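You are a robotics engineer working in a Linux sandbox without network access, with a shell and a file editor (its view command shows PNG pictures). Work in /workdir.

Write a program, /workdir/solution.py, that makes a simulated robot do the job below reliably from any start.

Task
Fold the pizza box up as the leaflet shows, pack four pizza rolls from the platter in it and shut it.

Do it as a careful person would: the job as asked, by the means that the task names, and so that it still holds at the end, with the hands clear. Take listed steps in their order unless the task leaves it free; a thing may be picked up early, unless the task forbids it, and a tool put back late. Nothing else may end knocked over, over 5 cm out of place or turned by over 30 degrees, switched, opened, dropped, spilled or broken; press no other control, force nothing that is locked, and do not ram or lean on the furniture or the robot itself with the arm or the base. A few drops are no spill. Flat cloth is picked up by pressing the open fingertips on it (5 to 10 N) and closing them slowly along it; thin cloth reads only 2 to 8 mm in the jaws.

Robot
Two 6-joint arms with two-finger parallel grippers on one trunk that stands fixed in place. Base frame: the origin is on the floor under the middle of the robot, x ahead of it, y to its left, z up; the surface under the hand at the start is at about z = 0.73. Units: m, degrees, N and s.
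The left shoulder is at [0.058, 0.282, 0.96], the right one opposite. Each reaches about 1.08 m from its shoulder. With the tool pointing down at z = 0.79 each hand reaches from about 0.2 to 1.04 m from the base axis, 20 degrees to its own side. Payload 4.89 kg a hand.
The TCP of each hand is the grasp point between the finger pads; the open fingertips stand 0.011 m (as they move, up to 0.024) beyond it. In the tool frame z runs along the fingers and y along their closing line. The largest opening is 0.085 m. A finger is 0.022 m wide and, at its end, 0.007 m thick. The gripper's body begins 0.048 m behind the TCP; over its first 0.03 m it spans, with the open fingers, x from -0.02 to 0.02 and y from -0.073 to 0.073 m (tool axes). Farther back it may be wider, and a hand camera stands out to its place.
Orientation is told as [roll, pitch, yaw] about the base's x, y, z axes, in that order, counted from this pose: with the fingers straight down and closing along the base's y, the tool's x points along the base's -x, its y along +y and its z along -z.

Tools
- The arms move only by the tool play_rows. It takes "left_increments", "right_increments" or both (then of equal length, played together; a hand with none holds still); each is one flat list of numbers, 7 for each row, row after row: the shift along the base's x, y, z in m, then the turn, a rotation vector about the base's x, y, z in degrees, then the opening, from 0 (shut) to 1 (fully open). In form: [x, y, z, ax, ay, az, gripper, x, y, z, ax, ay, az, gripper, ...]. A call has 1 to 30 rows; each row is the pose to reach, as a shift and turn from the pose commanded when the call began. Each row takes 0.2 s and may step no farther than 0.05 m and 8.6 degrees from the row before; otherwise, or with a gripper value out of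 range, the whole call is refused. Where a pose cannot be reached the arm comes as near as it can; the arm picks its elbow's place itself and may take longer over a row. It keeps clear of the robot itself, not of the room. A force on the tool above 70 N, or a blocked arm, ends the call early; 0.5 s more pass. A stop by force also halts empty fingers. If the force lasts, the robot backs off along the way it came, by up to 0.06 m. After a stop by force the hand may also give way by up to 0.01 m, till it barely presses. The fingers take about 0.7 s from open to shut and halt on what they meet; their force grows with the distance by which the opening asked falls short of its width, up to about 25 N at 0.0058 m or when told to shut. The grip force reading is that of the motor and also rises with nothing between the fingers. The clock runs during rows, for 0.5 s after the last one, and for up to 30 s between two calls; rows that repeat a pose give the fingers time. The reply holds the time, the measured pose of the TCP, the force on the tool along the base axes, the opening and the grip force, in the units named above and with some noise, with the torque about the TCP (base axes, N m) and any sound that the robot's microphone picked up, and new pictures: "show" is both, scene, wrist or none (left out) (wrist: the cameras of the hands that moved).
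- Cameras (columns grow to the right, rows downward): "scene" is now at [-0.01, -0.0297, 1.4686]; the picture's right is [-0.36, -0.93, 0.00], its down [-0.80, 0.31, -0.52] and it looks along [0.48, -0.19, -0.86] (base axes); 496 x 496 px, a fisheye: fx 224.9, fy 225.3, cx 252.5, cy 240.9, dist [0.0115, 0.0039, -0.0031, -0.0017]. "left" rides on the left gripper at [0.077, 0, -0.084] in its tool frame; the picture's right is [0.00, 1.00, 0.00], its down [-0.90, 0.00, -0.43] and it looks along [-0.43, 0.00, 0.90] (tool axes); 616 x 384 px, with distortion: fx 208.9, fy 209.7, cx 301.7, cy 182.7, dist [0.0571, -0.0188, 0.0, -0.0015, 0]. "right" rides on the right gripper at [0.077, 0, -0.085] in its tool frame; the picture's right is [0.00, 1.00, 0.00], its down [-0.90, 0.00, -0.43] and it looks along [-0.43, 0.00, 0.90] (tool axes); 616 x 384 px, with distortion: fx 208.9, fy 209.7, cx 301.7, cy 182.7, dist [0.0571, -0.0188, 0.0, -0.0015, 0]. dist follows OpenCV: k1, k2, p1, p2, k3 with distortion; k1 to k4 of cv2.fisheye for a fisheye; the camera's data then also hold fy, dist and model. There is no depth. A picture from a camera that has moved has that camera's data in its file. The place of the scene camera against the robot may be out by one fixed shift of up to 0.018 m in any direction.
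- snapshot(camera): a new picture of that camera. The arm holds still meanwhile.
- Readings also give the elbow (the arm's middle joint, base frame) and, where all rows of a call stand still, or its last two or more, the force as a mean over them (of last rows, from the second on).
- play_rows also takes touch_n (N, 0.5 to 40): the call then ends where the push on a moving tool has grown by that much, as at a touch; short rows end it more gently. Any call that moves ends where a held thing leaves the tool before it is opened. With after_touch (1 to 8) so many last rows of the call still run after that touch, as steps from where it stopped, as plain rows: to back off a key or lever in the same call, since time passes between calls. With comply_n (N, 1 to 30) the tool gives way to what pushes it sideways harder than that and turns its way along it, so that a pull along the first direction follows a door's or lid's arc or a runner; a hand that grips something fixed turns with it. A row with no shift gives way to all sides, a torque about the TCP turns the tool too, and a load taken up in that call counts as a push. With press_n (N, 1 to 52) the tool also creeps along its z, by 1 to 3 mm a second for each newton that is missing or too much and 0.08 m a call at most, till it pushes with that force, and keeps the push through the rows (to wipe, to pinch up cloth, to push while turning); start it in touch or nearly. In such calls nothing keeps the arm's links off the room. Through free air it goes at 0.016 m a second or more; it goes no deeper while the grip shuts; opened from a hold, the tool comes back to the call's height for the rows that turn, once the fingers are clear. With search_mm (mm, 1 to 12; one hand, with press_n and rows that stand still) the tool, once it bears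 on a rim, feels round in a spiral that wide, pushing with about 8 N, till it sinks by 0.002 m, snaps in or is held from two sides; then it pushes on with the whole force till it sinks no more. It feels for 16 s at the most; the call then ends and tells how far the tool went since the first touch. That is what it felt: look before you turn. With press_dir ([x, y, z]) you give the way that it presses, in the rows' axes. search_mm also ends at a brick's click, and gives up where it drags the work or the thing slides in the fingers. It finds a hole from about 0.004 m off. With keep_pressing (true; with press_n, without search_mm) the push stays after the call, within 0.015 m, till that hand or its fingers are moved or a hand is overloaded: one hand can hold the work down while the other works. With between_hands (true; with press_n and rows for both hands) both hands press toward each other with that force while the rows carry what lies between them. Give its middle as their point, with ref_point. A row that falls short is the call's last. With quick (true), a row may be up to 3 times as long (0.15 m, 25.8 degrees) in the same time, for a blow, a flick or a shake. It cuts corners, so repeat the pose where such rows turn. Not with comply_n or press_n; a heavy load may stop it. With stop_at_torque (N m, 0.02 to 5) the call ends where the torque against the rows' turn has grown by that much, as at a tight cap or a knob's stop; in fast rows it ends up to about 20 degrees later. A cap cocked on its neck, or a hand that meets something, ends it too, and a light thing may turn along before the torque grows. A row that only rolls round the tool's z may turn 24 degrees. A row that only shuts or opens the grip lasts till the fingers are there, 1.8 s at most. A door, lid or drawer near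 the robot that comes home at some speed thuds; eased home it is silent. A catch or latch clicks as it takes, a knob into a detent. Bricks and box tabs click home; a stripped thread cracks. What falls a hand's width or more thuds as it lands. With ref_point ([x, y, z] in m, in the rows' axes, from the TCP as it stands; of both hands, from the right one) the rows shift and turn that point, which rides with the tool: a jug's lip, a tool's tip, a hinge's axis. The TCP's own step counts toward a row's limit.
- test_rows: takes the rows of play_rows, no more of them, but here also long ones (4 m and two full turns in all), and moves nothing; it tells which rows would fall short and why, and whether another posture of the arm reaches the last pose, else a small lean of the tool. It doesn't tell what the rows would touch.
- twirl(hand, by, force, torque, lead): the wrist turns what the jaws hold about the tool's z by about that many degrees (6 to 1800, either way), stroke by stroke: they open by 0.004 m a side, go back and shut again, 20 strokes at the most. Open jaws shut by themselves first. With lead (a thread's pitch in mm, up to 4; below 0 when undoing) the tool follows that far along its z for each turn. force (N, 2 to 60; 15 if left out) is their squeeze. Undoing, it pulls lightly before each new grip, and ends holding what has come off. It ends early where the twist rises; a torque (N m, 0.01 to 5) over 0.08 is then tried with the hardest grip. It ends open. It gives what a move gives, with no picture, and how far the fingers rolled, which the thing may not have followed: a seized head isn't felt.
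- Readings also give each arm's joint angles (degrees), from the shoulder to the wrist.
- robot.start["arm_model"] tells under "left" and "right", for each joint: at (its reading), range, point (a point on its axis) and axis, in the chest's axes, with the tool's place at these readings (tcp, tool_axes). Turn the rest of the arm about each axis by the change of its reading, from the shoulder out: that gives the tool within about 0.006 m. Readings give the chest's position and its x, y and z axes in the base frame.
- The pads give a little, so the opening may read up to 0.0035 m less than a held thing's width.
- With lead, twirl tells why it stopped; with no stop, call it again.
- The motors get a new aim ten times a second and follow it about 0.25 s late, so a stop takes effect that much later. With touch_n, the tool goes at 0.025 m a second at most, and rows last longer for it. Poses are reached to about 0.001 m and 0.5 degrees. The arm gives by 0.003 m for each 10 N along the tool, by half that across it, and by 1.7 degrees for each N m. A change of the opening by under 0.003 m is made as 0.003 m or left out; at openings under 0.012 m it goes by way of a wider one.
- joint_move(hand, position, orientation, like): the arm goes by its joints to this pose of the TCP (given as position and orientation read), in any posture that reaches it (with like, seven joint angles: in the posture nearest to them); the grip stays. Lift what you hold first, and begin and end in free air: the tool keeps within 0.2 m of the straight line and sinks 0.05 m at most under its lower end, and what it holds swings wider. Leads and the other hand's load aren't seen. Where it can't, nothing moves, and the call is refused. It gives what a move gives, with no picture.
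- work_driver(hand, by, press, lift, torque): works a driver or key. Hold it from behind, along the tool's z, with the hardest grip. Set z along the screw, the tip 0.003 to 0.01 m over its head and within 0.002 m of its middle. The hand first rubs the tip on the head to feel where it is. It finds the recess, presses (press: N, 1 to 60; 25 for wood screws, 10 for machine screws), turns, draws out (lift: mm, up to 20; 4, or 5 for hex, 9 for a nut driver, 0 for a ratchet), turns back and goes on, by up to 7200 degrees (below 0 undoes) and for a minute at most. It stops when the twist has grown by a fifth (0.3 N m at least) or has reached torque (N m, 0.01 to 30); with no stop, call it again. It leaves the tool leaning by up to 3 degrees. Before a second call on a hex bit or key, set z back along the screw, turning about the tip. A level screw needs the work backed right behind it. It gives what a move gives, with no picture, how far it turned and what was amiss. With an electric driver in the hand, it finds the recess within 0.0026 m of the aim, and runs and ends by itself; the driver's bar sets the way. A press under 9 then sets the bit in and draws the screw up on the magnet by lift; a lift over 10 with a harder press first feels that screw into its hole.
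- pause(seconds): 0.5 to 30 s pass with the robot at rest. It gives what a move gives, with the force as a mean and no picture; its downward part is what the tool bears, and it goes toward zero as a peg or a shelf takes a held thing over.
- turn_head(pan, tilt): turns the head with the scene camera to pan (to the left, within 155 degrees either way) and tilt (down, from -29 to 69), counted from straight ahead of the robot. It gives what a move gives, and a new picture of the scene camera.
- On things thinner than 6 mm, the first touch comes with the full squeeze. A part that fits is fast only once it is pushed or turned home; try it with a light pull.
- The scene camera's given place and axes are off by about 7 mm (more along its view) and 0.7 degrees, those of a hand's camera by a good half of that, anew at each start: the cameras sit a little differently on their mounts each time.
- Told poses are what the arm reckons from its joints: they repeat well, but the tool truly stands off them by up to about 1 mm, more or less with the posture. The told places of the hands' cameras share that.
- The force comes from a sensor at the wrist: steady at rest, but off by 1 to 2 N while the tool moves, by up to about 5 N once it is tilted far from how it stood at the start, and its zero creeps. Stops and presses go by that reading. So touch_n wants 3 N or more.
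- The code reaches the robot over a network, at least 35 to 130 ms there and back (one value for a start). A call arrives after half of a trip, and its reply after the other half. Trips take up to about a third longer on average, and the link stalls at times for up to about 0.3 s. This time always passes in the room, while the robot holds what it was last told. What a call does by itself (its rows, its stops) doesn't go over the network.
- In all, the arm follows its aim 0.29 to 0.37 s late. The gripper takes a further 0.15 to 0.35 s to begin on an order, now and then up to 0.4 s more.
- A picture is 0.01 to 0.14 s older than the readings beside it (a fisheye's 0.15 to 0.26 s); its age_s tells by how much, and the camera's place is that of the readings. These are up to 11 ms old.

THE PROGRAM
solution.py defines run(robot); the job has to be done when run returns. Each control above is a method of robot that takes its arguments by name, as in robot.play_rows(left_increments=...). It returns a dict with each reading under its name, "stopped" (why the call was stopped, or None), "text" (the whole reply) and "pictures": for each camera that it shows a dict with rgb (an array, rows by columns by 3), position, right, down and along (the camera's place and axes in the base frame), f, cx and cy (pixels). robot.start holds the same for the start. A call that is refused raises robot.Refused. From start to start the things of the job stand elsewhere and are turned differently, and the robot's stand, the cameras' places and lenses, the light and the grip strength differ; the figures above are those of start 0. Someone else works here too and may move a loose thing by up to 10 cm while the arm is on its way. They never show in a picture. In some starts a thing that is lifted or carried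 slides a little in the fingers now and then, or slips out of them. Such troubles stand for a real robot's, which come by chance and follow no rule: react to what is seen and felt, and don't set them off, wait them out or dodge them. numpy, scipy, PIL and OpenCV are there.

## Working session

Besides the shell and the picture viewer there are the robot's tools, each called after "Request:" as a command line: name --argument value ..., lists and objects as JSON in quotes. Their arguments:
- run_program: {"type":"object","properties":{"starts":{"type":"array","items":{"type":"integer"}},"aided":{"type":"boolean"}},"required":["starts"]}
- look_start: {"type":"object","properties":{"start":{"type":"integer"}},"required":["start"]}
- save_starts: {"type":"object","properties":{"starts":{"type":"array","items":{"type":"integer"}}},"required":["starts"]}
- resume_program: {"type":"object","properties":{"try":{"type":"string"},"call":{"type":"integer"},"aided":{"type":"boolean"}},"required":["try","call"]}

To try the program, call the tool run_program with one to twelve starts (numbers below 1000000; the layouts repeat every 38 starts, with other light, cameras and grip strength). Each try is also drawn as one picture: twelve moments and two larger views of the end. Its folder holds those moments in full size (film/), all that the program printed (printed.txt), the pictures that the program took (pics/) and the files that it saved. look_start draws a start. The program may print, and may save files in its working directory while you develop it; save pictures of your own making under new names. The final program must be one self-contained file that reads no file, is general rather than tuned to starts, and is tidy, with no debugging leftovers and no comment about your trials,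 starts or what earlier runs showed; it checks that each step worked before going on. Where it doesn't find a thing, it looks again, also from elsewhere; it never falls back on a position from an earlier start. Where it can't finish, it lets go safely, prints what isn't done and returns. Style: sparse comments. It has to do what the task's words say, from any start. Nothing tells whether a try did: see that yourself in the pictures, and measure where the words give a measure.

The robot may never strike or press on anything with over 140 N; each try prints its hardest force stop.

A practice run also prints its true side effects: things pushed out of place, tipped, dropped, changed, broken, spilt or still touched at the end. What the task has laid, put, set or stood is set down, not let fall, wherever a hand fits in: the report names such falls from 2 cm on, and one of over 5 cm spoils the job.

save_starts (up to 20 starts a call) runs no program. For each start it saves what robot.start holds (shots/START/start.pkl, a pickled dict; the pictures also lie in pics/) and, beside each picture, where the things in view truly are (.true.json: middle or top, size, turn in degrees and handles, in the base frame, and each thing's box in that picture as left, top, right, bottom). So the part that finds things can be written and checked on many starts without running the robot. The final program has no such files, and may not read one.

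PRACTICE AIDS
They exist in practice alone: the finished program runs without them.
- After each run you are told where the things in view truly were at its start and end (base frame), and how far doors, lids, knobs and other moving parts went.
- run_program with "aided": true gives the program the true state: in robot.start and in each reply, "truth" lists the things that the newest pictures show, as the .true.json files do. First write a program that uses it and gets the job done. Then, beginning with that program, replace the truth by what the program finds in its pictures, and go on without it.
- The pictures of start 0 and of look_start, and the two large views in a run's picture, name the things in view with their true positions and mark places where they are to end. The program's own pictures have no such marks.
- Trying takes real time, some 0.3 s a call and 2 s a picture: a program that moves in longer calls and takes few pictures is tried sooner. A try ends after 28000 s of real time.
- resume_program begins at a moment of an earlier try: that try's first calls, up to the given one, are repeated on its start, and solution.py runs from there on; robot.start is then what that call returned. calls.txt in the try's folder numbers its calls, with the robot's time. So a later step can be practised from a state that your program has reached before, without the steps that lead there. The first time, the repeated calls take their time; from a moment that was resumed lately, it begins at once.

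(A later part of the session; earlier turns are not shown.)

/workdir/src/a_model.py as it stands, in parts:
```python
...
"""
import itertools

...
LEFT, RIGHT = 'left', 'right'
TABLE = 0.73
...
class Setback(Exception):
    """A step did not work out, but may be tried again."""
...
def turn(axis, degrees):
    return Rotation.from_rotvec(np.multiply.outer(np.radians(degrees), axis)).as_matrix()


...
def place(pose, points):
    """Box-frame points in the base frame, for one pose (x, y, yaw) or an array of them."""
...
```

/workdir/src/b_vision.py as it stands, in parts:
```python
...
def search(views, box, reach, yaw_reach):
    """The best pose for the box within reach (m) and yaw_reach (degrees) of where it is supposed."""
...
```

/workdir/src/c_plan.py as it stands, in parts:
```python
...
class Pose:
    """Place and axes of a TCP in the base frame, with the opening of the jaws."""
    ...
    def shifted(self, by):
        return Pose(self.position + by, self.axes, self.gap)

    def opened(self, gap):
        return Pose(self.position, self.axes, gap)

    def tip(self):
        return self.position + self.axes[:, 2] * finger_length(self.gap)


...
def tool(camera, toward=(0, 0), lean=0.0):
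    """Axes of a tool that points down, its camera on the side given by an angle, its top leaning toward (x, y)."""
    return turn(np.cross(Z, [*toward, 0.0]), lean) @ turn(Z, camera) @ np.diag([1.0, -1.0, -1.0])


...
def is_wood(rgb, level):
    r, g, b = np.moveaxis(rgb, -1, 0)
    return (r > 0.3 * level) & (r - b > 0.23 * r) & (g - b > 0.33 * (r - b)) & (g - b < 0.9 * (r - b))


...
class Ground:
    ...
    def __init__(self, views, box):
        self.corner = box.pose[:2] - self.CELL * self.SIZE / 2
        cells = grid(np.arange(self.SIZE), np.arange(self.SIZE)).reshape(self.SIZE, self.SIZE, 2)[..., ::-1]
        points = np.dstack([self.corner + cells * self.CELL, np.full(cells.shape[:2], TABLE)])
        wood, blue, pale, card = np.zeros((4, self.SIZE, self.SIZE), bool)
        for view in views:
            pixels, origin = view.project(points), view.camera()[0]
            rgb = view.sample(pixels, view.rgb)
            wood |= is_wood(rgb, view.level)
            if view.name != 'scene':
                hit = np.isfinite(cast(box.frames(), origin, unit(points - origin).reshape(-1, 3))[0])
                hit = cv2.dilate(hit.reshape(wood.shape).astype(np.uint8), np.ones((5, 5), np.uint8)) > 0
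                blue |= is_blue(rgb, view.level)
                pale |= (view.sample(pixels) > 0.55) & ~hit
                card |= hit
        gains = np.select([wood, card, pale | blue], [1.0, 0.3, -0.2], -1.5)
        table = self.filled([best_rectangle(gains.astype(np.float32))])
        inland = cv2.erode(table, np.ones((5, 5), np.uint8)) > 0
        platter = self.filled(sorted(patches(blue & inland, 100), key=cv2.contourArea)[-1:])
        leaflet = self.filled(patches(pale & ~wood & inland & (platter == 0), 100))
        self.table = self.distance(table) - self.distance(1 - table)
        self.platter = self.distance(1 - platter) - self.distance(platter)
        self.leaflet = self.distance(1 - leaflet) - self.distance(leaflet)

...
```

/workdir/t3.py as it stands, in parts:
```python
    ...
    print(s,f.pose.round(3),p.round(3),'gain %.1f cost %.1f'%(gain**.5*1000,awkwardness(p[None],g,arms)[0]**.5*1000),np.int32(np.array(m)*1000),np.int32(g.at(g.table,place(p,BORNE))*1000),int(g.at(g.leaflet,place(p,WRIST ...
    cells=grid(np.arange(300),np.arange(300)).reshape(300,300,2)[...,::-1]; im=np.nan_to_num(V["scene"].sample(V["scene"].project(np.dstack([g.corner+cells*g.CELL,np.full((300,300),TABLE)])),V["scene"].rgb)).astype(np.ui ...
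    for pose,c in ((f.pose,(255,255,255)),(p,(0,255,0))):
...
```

View /workdir/tmp/a.png

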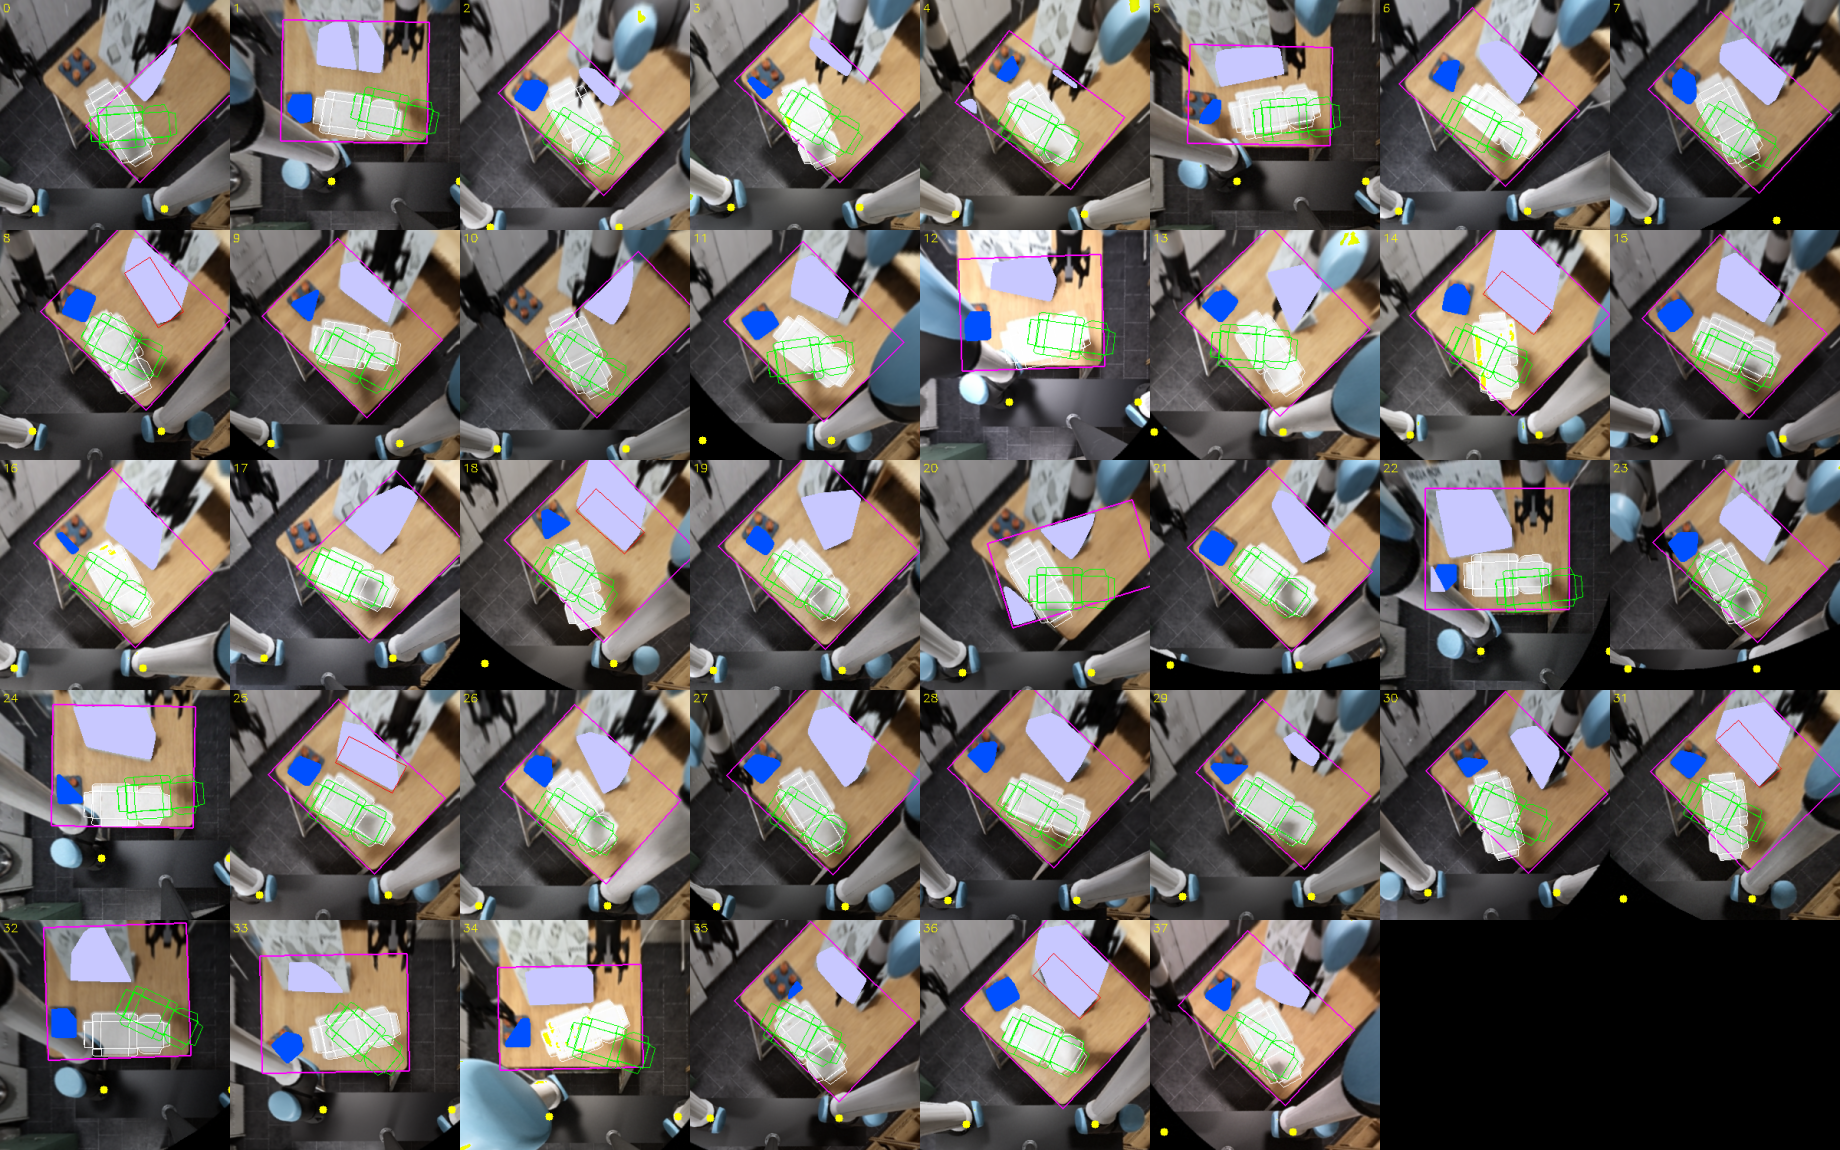

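```bash
cd /workdir && python3 - <<'E'
s=open('src/c_plan.py').read()
s=s.replace("wood, blue, pale, card = np.zeros((4,","wood, blue, pale, card, light = np.zeros((5,")
s=s.replace("""            wood |= is_wood(rgb, view.level)
""","""            wood |= is_wood(rgb, view.level)
            light |= rgb.max(2) > 0.5 * view.level
""")
s=s.replace("""        gains = np.select([wood, card, pale | blue], [1.0, 0.3, -0.2], -1.5)
""","""        gains = np.select([wood, card, light | blue], [1.0, 0.5, -0.1], -1.0)
        gains *= np.exp(-((points[..., :2] - place(box.pose, [0, 0.07, 0])[:2]) ** 2).sum(2) / 0.4 ** 2)
""")
open('src/c_plan.py','w').write(s)
s=open('t3.py').read()
s=s.replace('V["scene"].rgb)).astype','V["scene"].rgb)).clip(0,255).astype')
open('t3.py','w').write(s)
E
python3 t3.py $(seq 0 37) > tmp/t3.txt
cat > src/d_hands.py <<'E'

# ---------------------------------------------------------------- moving

HANDS = (LEFT, RIGHT)
OPEN = 0.085
FAST, STEADY, SLOW = 0.045, 0.012, 0.006


class Hands:
    """Plays paths of poses on the two arms and keeps the last reading."""

    def __init__(self, robot):
        self.robot, self.reading = robot, robot.start
        self.aim = {hand: self.measured(hand) for hand in HANDS}

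    def measured(self, hand):
        axes = Rotation.from_euler('xyz', self.reading[hand + '_orientation'], degrees=True).as_matrix() @ tool(180)
        return Pose(self.reading[hand + '_position'], axes, min(OPEN, self.reading[hand + '_finger_gap']))

    def force(self, hand):
        return np.array(self.reading[hand + '_wrist_force'])

    def sync(self, hand):
        self.aim[hand] = self.measured(hand).opened(self.aim[hand].gap)

    def wait(self, seconds):
        self.reading = self.robot.pause(seconds=seconds)

    def rows(self, paths, step):
        """The paths cut into rows, each a dict of poses that the hands reach together."""
        rows, last = [], {hand: self.aim[hand] for hand in paths}
        for index in range(max(map(len, paths.values()))):
            goal = {hand: path[min(index, len(path) - 1)] for hand, path in paths.items()}
            shifts = {hand: goal[hand].position - last[hand].position for hand in paths}
            turns = {hand: Rotation.from_matrix(goal[hand].axes @ last[hand].axes.T).as_rotvec(True) for hand in paths}
            count = int(max(max(np.linalg.norm(shifts[h]) / step, np.linalg.norm(turns[h]) / 8) for h in paths)) + 1
            for part in np.arange(1, count + 1) / count:
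                rows.append({hand: Pose(last[hand].position + part * shifts[hand],
                                        turn(turns[hand], part) @ last[hand].axes, goal[hand].gap) for hand in paths})
            last = goal
        return rows

    def move(self, paths, step=FAST, rest=0, **options):
        """Follow the paths. Returns False if a touch that was asked for ended the move."""
        rows = self.rows(paths, step)
        rows += rows[-1:] * rest
        while rows:
            batch, increments = rows[:30], {}
            for hand in paths:
                aim = self.aim[hand]
                increments[hand + '_increments'] = [float(value) for row in batch for value in (
                    *(row[hand].position - aim.position),
                    *Rotation.from_matrix(row[hand].axes @ aim.axes.T).as_rotvec(True), row[hand].gap / OPEN)]
            self.reading = self.robot.play_rows(**increments, **options)
            self.aim.update(batch[-1])
            rows = rows[30:]
            stopped, short = self.reading['stopped'], 'short by' in self.reading['text']
            if not stopped and not short:
                continue
            row = re.search(r'in row (\d+)', stopped or '')
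            done = min(int(row[1]), len(batch)) if row else len(batch)
            self.aim.update(batch[done - 1])
            for hand in paths:
                self.sync(hand)
            if short:
                raise Setback('a hand cannot reach its place')
            if 'held thing' in stopped:
                # also reported when card springs off a finger, so the caller judges by what it sees and feels
                rows = batch[min(done, len(batch) - 1):] + rows if done < len(batch) or rows else []
                rows = rows and self.rows({hand: [row[hand] for row in rows] for hand in paths}, max(step, STEADY))
            elif 'touch_n' in options and 'limit' not in stopped:
                return False
            else:
                raise Setback('a hand was stopped: ' + stopped)
        return True

    def grip(self, hand, gap):
        self.move({hand: [self.aim[hand].opened(gap)]}, rest=3)

    def travel(self, goals, clearance):
        """Up to the clearance, across and down; ends at rest with the aims checked against the readings."""
        def raised(pose):
            return pose.shifted(Z * max(0, TABLE + clearance - pose.tip()[2]))

        self.move({hand: [raised(self.aim[hand]), raised(goal), goal] for hand, goal in goals.items()}, rest=1)
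        for hand in goals:
            self.sync(hand)

E
sed -i 's/^import itertools$/import itertools\nimport re/' src/a_model.py
grep -h "stopped in\|STOP" runs/*/printed.txt | cut -c1-250 | sort | uniq -c | sort -rn | head; grep -il "touch" runs/*/printed.txt | head
```

```text
      2   STOP stopped in row 6 (right hand): the force on the tool changed by as much as was asked; the commanded pose now lies on the row's line, as far along as t
      2   STOP stopped in row 3 (right hand): the held thing left the tool; the comma
      2   STOP stopped in row 3 (left hand): the held thing left the tool; the comman
      1   STOP stopped in row 8 (left hand): the force on the tool passed its limit at 70 N (the readings
      1   STOP stopped in row 7 (left hand): the force on the tool changed by as much as was asked; the commanded pose now lies on the row's line, as far along as th
      1   STOP stopped in row 7 (left hand): the force on the tool changed by as much
      1   STOP stopped in row 5 (left hand): the held thing left the tool; the commanded pose is now the 
      1   STOP stopped in row 14 (left hand): the held thing left the tool; the commanded pose is now the
      1   STOP stopped in row 1 (right hand): the held thing left the tool; the comma
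runs/005_start1/printed.txt
runs/006_start25/printed.txt
runs/009_start25/printed.txt
```

View /workdir/tmp/a.png

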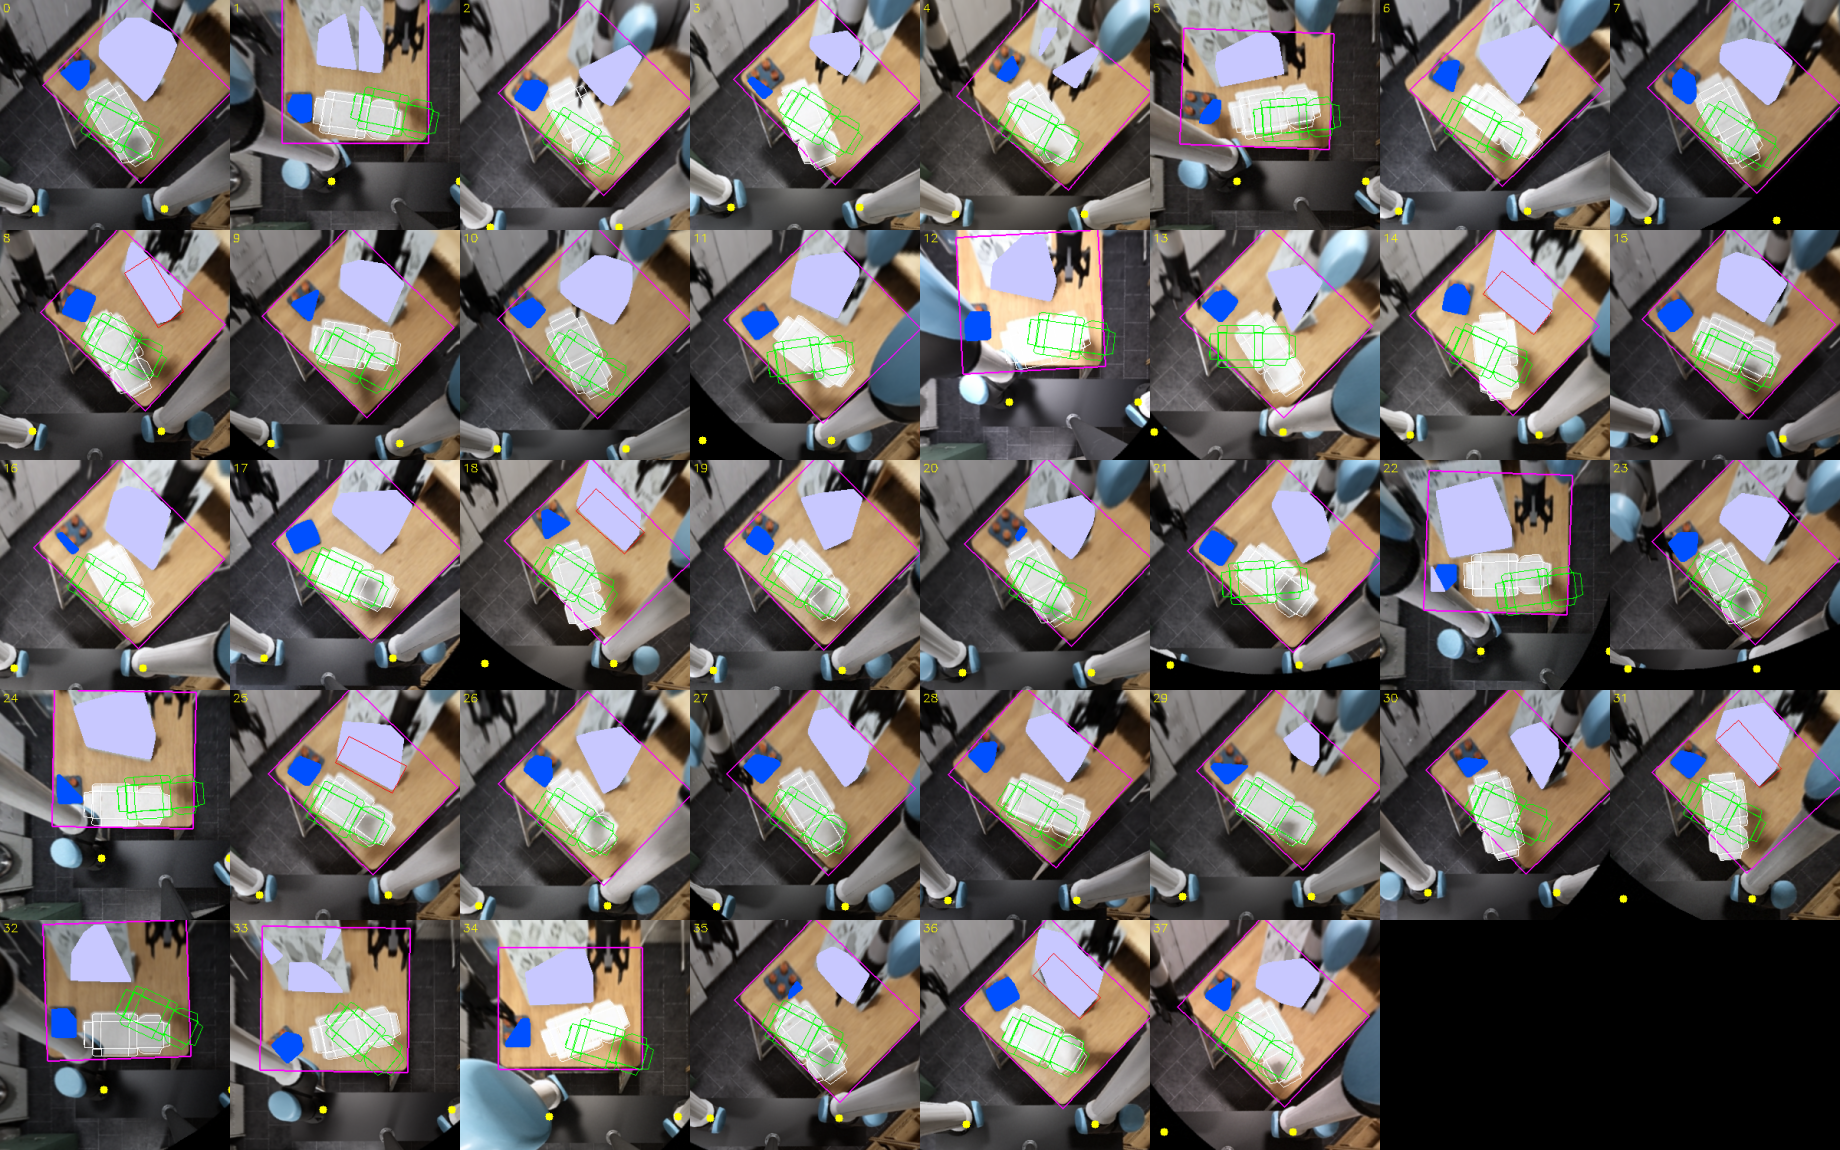

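```bash
cd /workdir && ls && wc -l src/* && cat src/a_model.py src/b_vision.py
```

```text
cam.py
dev.py
exp1.py
lib0.py
pics
runs
sheet.py
shots
solution.py
src
start0
t1.py
t2.py
t3.py
t4.py
tmp
  179 src/a_model.py
  205 src/b_vision.py
  193 src/c_plan.py
   88 src/d_hands.py
  665 total
"""Fold a flat pizza box as its leaflet shows, pack four pizza rolls into it and shut it.

The box frame lies on the table under the middle of the base, with y toward the lid. The left hand
works on the front half of the box and the right hand on the back half; one holds while the other folds.
"""
import itertools
import re

import cv2
import numpy as np
from scipy.spatial.transform import Rotation

LEFT, RIGHT = 'left', 'right'
TABLE = 0.73
CARD = 0.003
HALF_X, HALF_Y = 0.0865, 0.0915
WALL = 0.051
EAR_Y = 0.088
LID_X, LID_LENGTH = 0.082, 0.173
LID_END = HALF_Y + WALL + LID_LENGTH
WING, FLAP = 0.043, 0.0425
FRONT_END = 0.1995
ROLL_RADIUS, ROLL_FOOT, ROLL_HEIGHT = 0.027, 0.004, 0.022
X, Y, Z = np.eye(3)


class Setback(Exception):
    """A step did not work out, but may be tried again."""


def sin(degrees):
    return np.sin(np.radians(degrees))


def cos(degrees):
    return np.cos(np.radians(degrees))


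def wrap(degrees):
    return (degrees + 180) % 360 - 180


def unit(v):
    return v / (np.linalg.norm(v, axis=-1, keepdims=True) + 1e-12)


def turn(axis, degrees):
    return Rotation.from_rotvec(np.multiply.outer(np.radians(degrees), axis)).as_matrix()


def grid(*axes):
    return np.stack(np.meshgrid(*axes, indexing='ij'), -1).reshape(-1, len(axes))


def span(reach, step):
    count = int(round(reach / step))
    return np.arange(-count, count + 1) * step


def place(pose, points):
    """Box-frame points in the base frame, for one pose (x, y, yaw) or an array of them."""
    pose, points = np.asarray(pose, float), np.asarray(points, float)
    x, y, yaw = (pose[..., i].reshape(pose.shape[:-1] + (1,) * (points.ndim - 1)) for i in range(3))
    c, s = cos(yaw), sin(yaw)
    u, v, w = points[..., 0], points[..., 1], points[..., 2]
    return np.stack(np.broadcast_arrays(x + c * u - s * v, y + s * u + c * v, TABLE + w), -1)


# ---------------------------------------------------------------- the box

class Panel:
    """A convex piece of card, given where it lies in the flat blank."""

    def __init__(self, parent, hinge, outward, outline):
        self.parent = parent
        self.pivot = np.array([*np.multiply(outward, hinge), CARD / 2])
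        self.axis = np.cross([*outward, 0.0], Z)
        outline = np.array(outline, np.float32)
        corners = outline[cv2.convexHull(outline, returnPoints=False)[:, 0]].astype(float)
        self.corners = np.c_[corners, np.zeros(len(corners))]
        sides = np.roll(self.corners, -1, 0) - self.corners
        normals = np.cross(unit(sides), Z)
        self.normals = np.vstack([normals, Z, -Z])
        self.offsets = np.r_[(normals * self.corners).sum(1), CARD, 0.0]
        self.beyond = self.corners + sides / 2 + normals * 0.001 + Z * CARD / 2
        self.white = np.ones(len(self.normals), bool)
        counts = (np.linalg.norm(sides, axis=1) / 0.006).astype(int)
        side = np.repeat(np.arange(len(sides)), counts)
        along = np.concatenate([(np.arange(n) + 1.0) / (n + 1) for n in counts])
        self.rim = self.corners[side] + sides[side] * along[:, None]
        self.rim_normals = normals[side]

    def holds(self, points):
        return (points @ self.normals.T <= self.offsets).all(1)


def lay_out_blank():
    def band(near, far, near_half, far_half=None):
        return [(s * half, y) for s in (-1, 1) for half, y in ((near_half, near), (far_half or near_half, far))]

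    def mirrored(points, sx, sy=1):
        return [(sx * x, sy * y) for x, y in points]

    panels = {
        'base': Panel(None, 0, (0, 1), band(-HALF_Y, HALF_Y, HALF_X)),
        'front': Panel('base', HALF_Y, (0, -1), band(-HALF_Y, -0.1427, HALF_X)),
        'top': Panel('front', 0.1427, (0, -1), band(-0.1427, -0.1495, 0.084)),
        'inner': Panel('top', 0.1495, (0, -1), band(-0.1495, -FRONT_END, 0.084, 0.081)),
        'back': Panel('base', HALF_Y, (0, 1), band(HALF_Y, HALF_Y + WALL, 0.086)),
        'lid': Panel('back', HALF_Y + WALL, (0, 1), band(HALF_Y + WALL, LID_END, LID_X)),
        'flap': Panel('lid', LID_END, (0, 1), band(LID_END, LID_END + FLAP, 0.077, 0.066)),
    }
    side = [(HALF_X, -EAR_Y), (HALF_X + WALL, -EAR_Y), (HALF_X + WALL, EAR_Y), (HALF_X, EAR_Y)]
    wing = [(LID_X, 0.147), (0.093, 0.152), (0.106, 0.163), (0.116, 0.177), (0.125, 0.196), (0.125, 0.292),
            (LID_X, 0.309)]
    tab = [(0.03, -FRONT_END), (0.063, -FRONT_END), (0.062, -0.2025), (0.031, -0.2025)]
    for sx in (-1, 1):
        panels['side', sx] = Panel('base', HALF_X, (sx, 0), mirrored(side, sx))
        panels['wing', sx] = Panel('lid', LID_X, (sx, 0), mirrored(wing, sx))
        panels['tab', sx] = Panel('inner', FRONT_END, (0, -1), mirrored(tab, sx))
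        for sy, end in ((-1, 0.149), (1, 0.1468)):
            ear = [(0.09, EAR_Y), (0.1357, EAR_Y), (0.1357, end - 0.017), (0.126, end), (0.09, end)]
            panels['ear', sx, sy] = Panel(('side', sx), EAR_Y, (0, sy), mirrored(ear, sx, sy))
    for panel in panels.values():
        panel.white[:-2] = np.any([other.holds(panel.beyond) for other in panels.values()], 0)
    return panels


PANELS = lay_out_blank()
SIDES = [('side', sx) for sx in (-1, 1)]
WINGS = [('wing', sx) for sx in (-1, 1)]
EARS = [('ear', sx, sy) for sx in (-1, 1) for sy in (-1, 1)]


def carried_by(name):
    """The panel and all that hangs on it."""
    return [name] + [n for child, panel in PANELS.items() if panel.parent == name for n in carried_by(child)]


class Box:
    """Pose (x, y, yaw) of the base and the fold angle of each panel."""

    def __init__(self, pose, angles=None):
        self.pose = np.array(pose, float)
        self.angles = dict(angles or dict.fromkeys(PANELS, 0.0))

    def changed(self, angles):
        return Box(self.pose, {**self.angles, **angles})

    def frames(self):
        """Rotation and shift that take each panel from the flat blank to the base frame."""
        frames = {'base': (turn(Z, self.pose[2]), np.array([*self.pose[:2], TABLE]))}
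        for name, panel in PANELS.items():
            if panel.parent:
                rotation, shift = frames[panel.parent]
                folded = rotation @ turn(panel.axis, self.angles[name])
                frames[name] = folded, shift + (rotation - folded) @ panel.pivot
        return frames

    def point(self, name, point):
        """Box-frame place of a point of the flat blank that rides on a panel."""
        rotation, shift = Box((0, 0, 0), self.angles).frames()[name]
        return np.asarray(point, float) @ rotation.T + shift - Z * TABLE


def cast(frames, origin, rays):
    """Distance to the card along each ray, and whether a white face rather than a cut edge is hit."""
    depth, white = np.full(len(rays), np.inf), np.zeros(len(rays), bool)
    for name, (rotation, shift) in frames.items():
        panel = PANELS[name]
        normals = panel.normals @ rotation.T
        slope = normals @ rays.T + 1e-12
        reach = (panel.offsets + normals @ (shift - origin))[:, None] / slope
        entries = np.where(slope < 0, reach, -np.inf)
        entry = entries.max(0)
        hit = (entry > 0) & (entry < depth) & (entry < np.where(slope > 0, reach, np.inf).min(0))
        depth[hit], white[hit] = entry[hit], panel.white[entries[:, hit].argmax(0)]
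    return depth, white


# ---------------------------------------------------------------- seeing

class Camera:
    """What has been learnt of a camera: its error of place (m) and turn (degrees), and its colour cast."""

    def __init__(self, name):
        self.name, self.mount, self.tint = name, np.zeros(6), np.ones(3, np.float32)

    def balance(self, picture, box):
        view = View(self, picture)
        card = place(box.pose, grid(span(0.07, 0.01), np.arange(-0.08, 0.3, 0.01), [CARD]))
        rgb = view.sample(view.project(card)[None], view.rgb)[0]
        rgb = rgb[rgb.min(1) > 0.6 * view.level]
        if len(rgb) > 30:
            self.tint = self.tint * np.median(rgb / rgb.mean(1, keepdims=True), 0)


class View:
    """A picture, prepared for finding white card in it."""

    def __init__(self, camera, picture):
        self.name, self.mount, self.picture = camera.name, camera.mount, picture
        self.rgb = cv2.GaussianBlur(picture['rgb'].astype(np.float32), (0, 0), 0.6) / camera.tint
        high, low = self.rgb.max(2), self.rgb.min(2)
        self.level = level = np.percentile(high, 95)
        dark = (high < 0.24 * level).astype(np.uint8)
        dark = cv2.morphologyEx(dark, cv2.MORPH_OPEN, np.ones((5, 5), np.uint8))
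        self.hidden = cv2.dilate(dark, np.ones((7, 7), np.uint8)) > 0
        self.whiteness = np.where(self.hidden, np.nan, low / (high + 0.17 * level)).astype(np.float32)

    def camera(self):
        axes = np.array([self.picture[k] for k in ('right', 'down', 'along')], float).T
        return np.array(self.picture['position']) + axes @ self.mount[:3], axes @ turn(self.mount[3:], 1.0)

    def project(self, points):
        origin, axes = self.camera()
        x, y, z = np.moveaxis((points - origin) @ axes, -1, 0)
        k = self.picture['dist']
        if self.picture['model'] == 'fisheye':
            radius = np.hypot(x, y) + 1e-12
            angle = np.arctan2(radius, z)
            a = angle * angle
            scale = angle * (1 + a * (k[0] + a * (k[1] + a * (k[2] + a * k[3])))) / radius
            x, y = x * scale, y * scale
        else:
            z = np.maximum(z, 1e-4)
            x, y = x / z, y / z
            r = np.minimum(x * x + y * y, 3.6)
            scale = 1 + r * (k[0] + r * (k[1] + r * k[4]))
            x, y = (x * scale + 2 * k[2] * x * y + k[3] * (r + 2 * x * x),
                    y * scale + 2 * k[3] * x * y + k[2] * (r + 2 * y * y))
        pixels = np.stack([self.picture['cx'] + self.picture['f'] * x, self.picture['cy'] + self.picture['fy'] * y], -1)
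        return np.clip(pixels, -1e4, 1e4)

    def sample(self, pixels, image=None):
        """Image values at a 2-d array of pixels; nan outside the picture."""
        image = self.whiteness if image is None else image
        if not pixels.size:
            return np.zeros(pixels.shape[:-1] + image.shape[2:], np.float32)
        return cv2.remap(image, pixels.astype(np.float32), None, cv2.INTER_LINEAR, borderValue=(np.nan,) * 4)


class Outline:
    """The points of a box at which a view should show a white face ending."""

    def __init__(self, view, box, names=PANELS):
        self.view = view
        frames = box.frames()
        origin, _ = view.camera()
        self.names = list(names)
        local, world, tangents, outward, owner = [], [], [], [], []
        for index, name in enumerate(self.names):
            panel, (rotation, shift) = PANELS[name], frames[name]
            rim = panel.rim + Z * CARD * (((origin - shift) @ rotation)[2] > CARD / 2)
            local.append(rim)
            world.append(rim @ rotation.T + shift)
            tangents.append(np.cross(Z, panel.rim_normals) @ rotation.T)
            outward.append(panel.rim_normals @ rotation.T)
            owner.append(np.full(len(rim), index))
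        local, world, tangents, outward, owner = map(np.concatenate, (local, world, tangents, outward, owner))
        distance = np.linalg.norm(world - origin, axis=1)
        rays = (world - origin) / distance[:, None]
        across = unit(np.cross(rays, tangents))
        across *= np.sign((across * outward).sum(1, keepdims=True))
        offsets = np.array([-2.2, -0.2, 0.5, 1.5, 6.0])[:, None, None] / view.picture['f']
        depth, white = cast(frames, origin, (rays + offsets * across).reshape(-1, 3))
        depth, white = depth.reshape(5, -1), white.reshape(5, -1)
        keep = white[0] & white[1] & (depth[1] > distance - 0.005) & ~white[2] & ~white[3]
        self.local, self.owner, self.world = local[keep], owner[keep], world[keep]
        self.across, self.free = across[keep], ~white[4][keep]
        self.pixels = view.project(self.world)
        along = unit(view.project(self.world + tangents[keep] * 1e-4) - self.pixels)
        self.normals = along[:, ::-1] * [1, -1]
        beside = view.project(self.world + self.across * 1e-4) - self.pixels
        self.normals *= np.sign((self.normals * beside).sum(1, keepdims=True))

    def moved(self, frames):
        """How far, in pixels along the normals, the points lie elsewhere with these frames."""
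        rotations = np.array([frames[name][0] for name in self.names])[self.owner]
        shifts = np.array([frames[name][1] for name in self.names])[self.owner]
        world = np.einsum('nij,nj->ni', rotations, self.local) + shifts
        return ((self.view.project(world) - self.pixels) * self.normals).sum(1)

    def match(self, reach):
        """Offset to the best step from white within reach pixels; nan where there is none."""
        steps = span(reach + 2.0, 0.5)
        pixels = self.pixels[:, None] + steps[:, None] * self.normals[:, None]
        beside = 1.2 * self.normals[:, None, ::-1] * [1, -1]
        profile = sum(self.view.sample(pixels + s * beside) for s in (-1, 0, 1)) / 3
        self.seen = np.isfinite(profile[:, np.abs(steps) <= 2]).all(1)
        drop = np.nan_to_num(profile[:, :-6] - profile[:, 6:] + profile[:, 1:-5] - profile[:, 5:-1]) / 2
        steps = steps[3:-3]
        before, middle, after = drop[:, :-2], drop[:, 1:-1], drop[:, 2:]
        peaks = (middle >= before) & (middle > after) & (middle > 0.07) & (profile[:, :-8] > 0.42)
        merit = np.where(peaks, np.minimum(middle, 0.2) * (1 - 0.5 * np.abs(steps[1:-1]) / reach), 0)
        best = (np.arange(len(drop)), merit.argmax(1))
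        fine = 0.25 * (before - after)[best] / np.minimum((before - 2 * middle + after)[best], -1e-6)
        return np.where(self.seen & (merit[best] > 0), steps[1:-1][best[1]] + fine, np.nan)


def agreement(views, box, names=PANELS, tolerance=1.2):
    """How many outline points of the named panels are confirmed, and how many are in sight."""
    found = seen = 0
    for view in views:
        outline = Outline(view, box, names)
        found += np.sum(np.abs(outline.match(tolerance + 1)) < tolerance)
        seen += outline.seen.sum()
    return int(found), int(seen)


def fit(views, box, free=(), reaches=(10, 6, 4, 2.5, 2), moves=True, mounts=()):
    """The box with its pose, its free angles and the given camera mounts adjusted to the edges seen."""
    free = list(free)
    start = np.concatenate([box.pose, [box.angles[name] for name in free], *mounts])
    steps = np.array([1e-4, 1e-4, 0.05] + [0.1] * len(free) + ([1e-4] * 3 + [0.03] * 3) * len(mounts))
    doubt = np.array(([0.01, 0.01, 3.0] if moves else [1e-4, 1e-4, 0.03]) + [6.0] * len(free)
                     + ([0.002] * 3 + [0.2] * 3) * len(mounts))
    start[3 + len(free):] = 0
    values = np.concatenate([start[:3 + len(free)], *mounts])

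    def apply(v):
        for i, mount in enumerate(mounts):
            mount[:] = v[3 + len(free) + 6 * i:][:6]
        return Box(v[:3], {**box.angles, **dict(zip(free, v[3:]))})

    for reach in reaches:
        outlines = [Outline(view, apply(values)) for view in views]
        offsets = np.concatenate([outline.match(reach) for outline in outlines])
        columns = []
        for change in np.diag(steps):
            frames = apply(values + change).frames()
            columns.append(np.concatenate([outline.moved(frames) for outline in outlines]))
        good = np.isfinite(offsets)
        slopes, offsets = (np.array(columns).T / steps)[good], offsets[good]
        change = np.zeros(len(values))
        for scale in np.geomspace(reach, max(0.5, reach / 6), 6):
            weights = 0.5 / (1 + ((offsets - slopes @ change) / scale) ** 2) ** 2
            normal = slopes.T @ (slopes * weights[:, None]) + np.diag(doubt ** -2)
            change = np.linalg.solve(normal, slopes.T @ (weights * offsets) + (start - values) / doubt ** 2)
        values = values + change
    return apply(values)


def sweep(views, box, poses, width):
    """Contrast of the box's silhouette, taken width (m) to either side, at each of many poses."""
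    total = np.zeros(len(poses))
    for view in views:
        outline = Outline(view, box)
        chosen = np.flatnonzero(outline.free)
        chosen = chosen[::len(chosen) // 70 + 1]
        rotation = turn(Z, box.pose[2])
        points = (outline.world[chosen] - place(box.pose, [0, 0, 0])) @ rotation
        across = outline.across[chosen] @ rotation * width
        for part in np.array_split(np.arange(len(poses)), len(poses) // 4000 + 1):
            inside, outside = (view.sample(view.project(place(poses[part], points + s * across))) for s in (-1, 1))
            contrast = np.clip(inside - outside, -0.2, 0.2) - 0.05 - 0.5 * np.maximum(0, 0.55 - inside)
            total[part] += np.nansum(contrast, 1)
    return total


def search(views, box, reach, yaw_reach):
    """The best pose for the box within reach (m) and yaw_reach (degrees) of where it is supposed."""
    poses = box.pose + grid(span(reach, 0.02), span(reach, 0.02), span(yaw_reach, 8))
    scores = sweep(views, box, poses, 0.014)
    results = []
    for _ in range(4):
        pose = poses[scores.argmax()]
        near = pose + grid(span(0.018, 0.006), span(0.018, 0.006), span(8, 2))
        near_scores = sweep(views, Box(pose, box.angles), near, 0.006)
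        results.append((near_scores.max(), near[near_scores.argmax()]))
        alike = (np.abs(poses[:, :2] - pose[:2]).max(1) < 0.03) & (np.abs(wrap(poses[:, 2] - pose[2])) < 12)
        scores[alike] = -np.inf
    return Box(max(results, key=lambda result: result[0])[1], box.angles)


def scan(views, box, ranges, names):
    """The box with those fold angles, out of the given ranges, that best explain the named panels."""
    def merit(candidate):
        found, seen = agreement(views, candidate, names, tolerance=2.5)
        return found - 0.35 * seen

    candidates = (box.changed(dict(zip(ranges, angles))) for angles in itertools.product(*ranges.values()))
    return max(candidates, key=merit)
```

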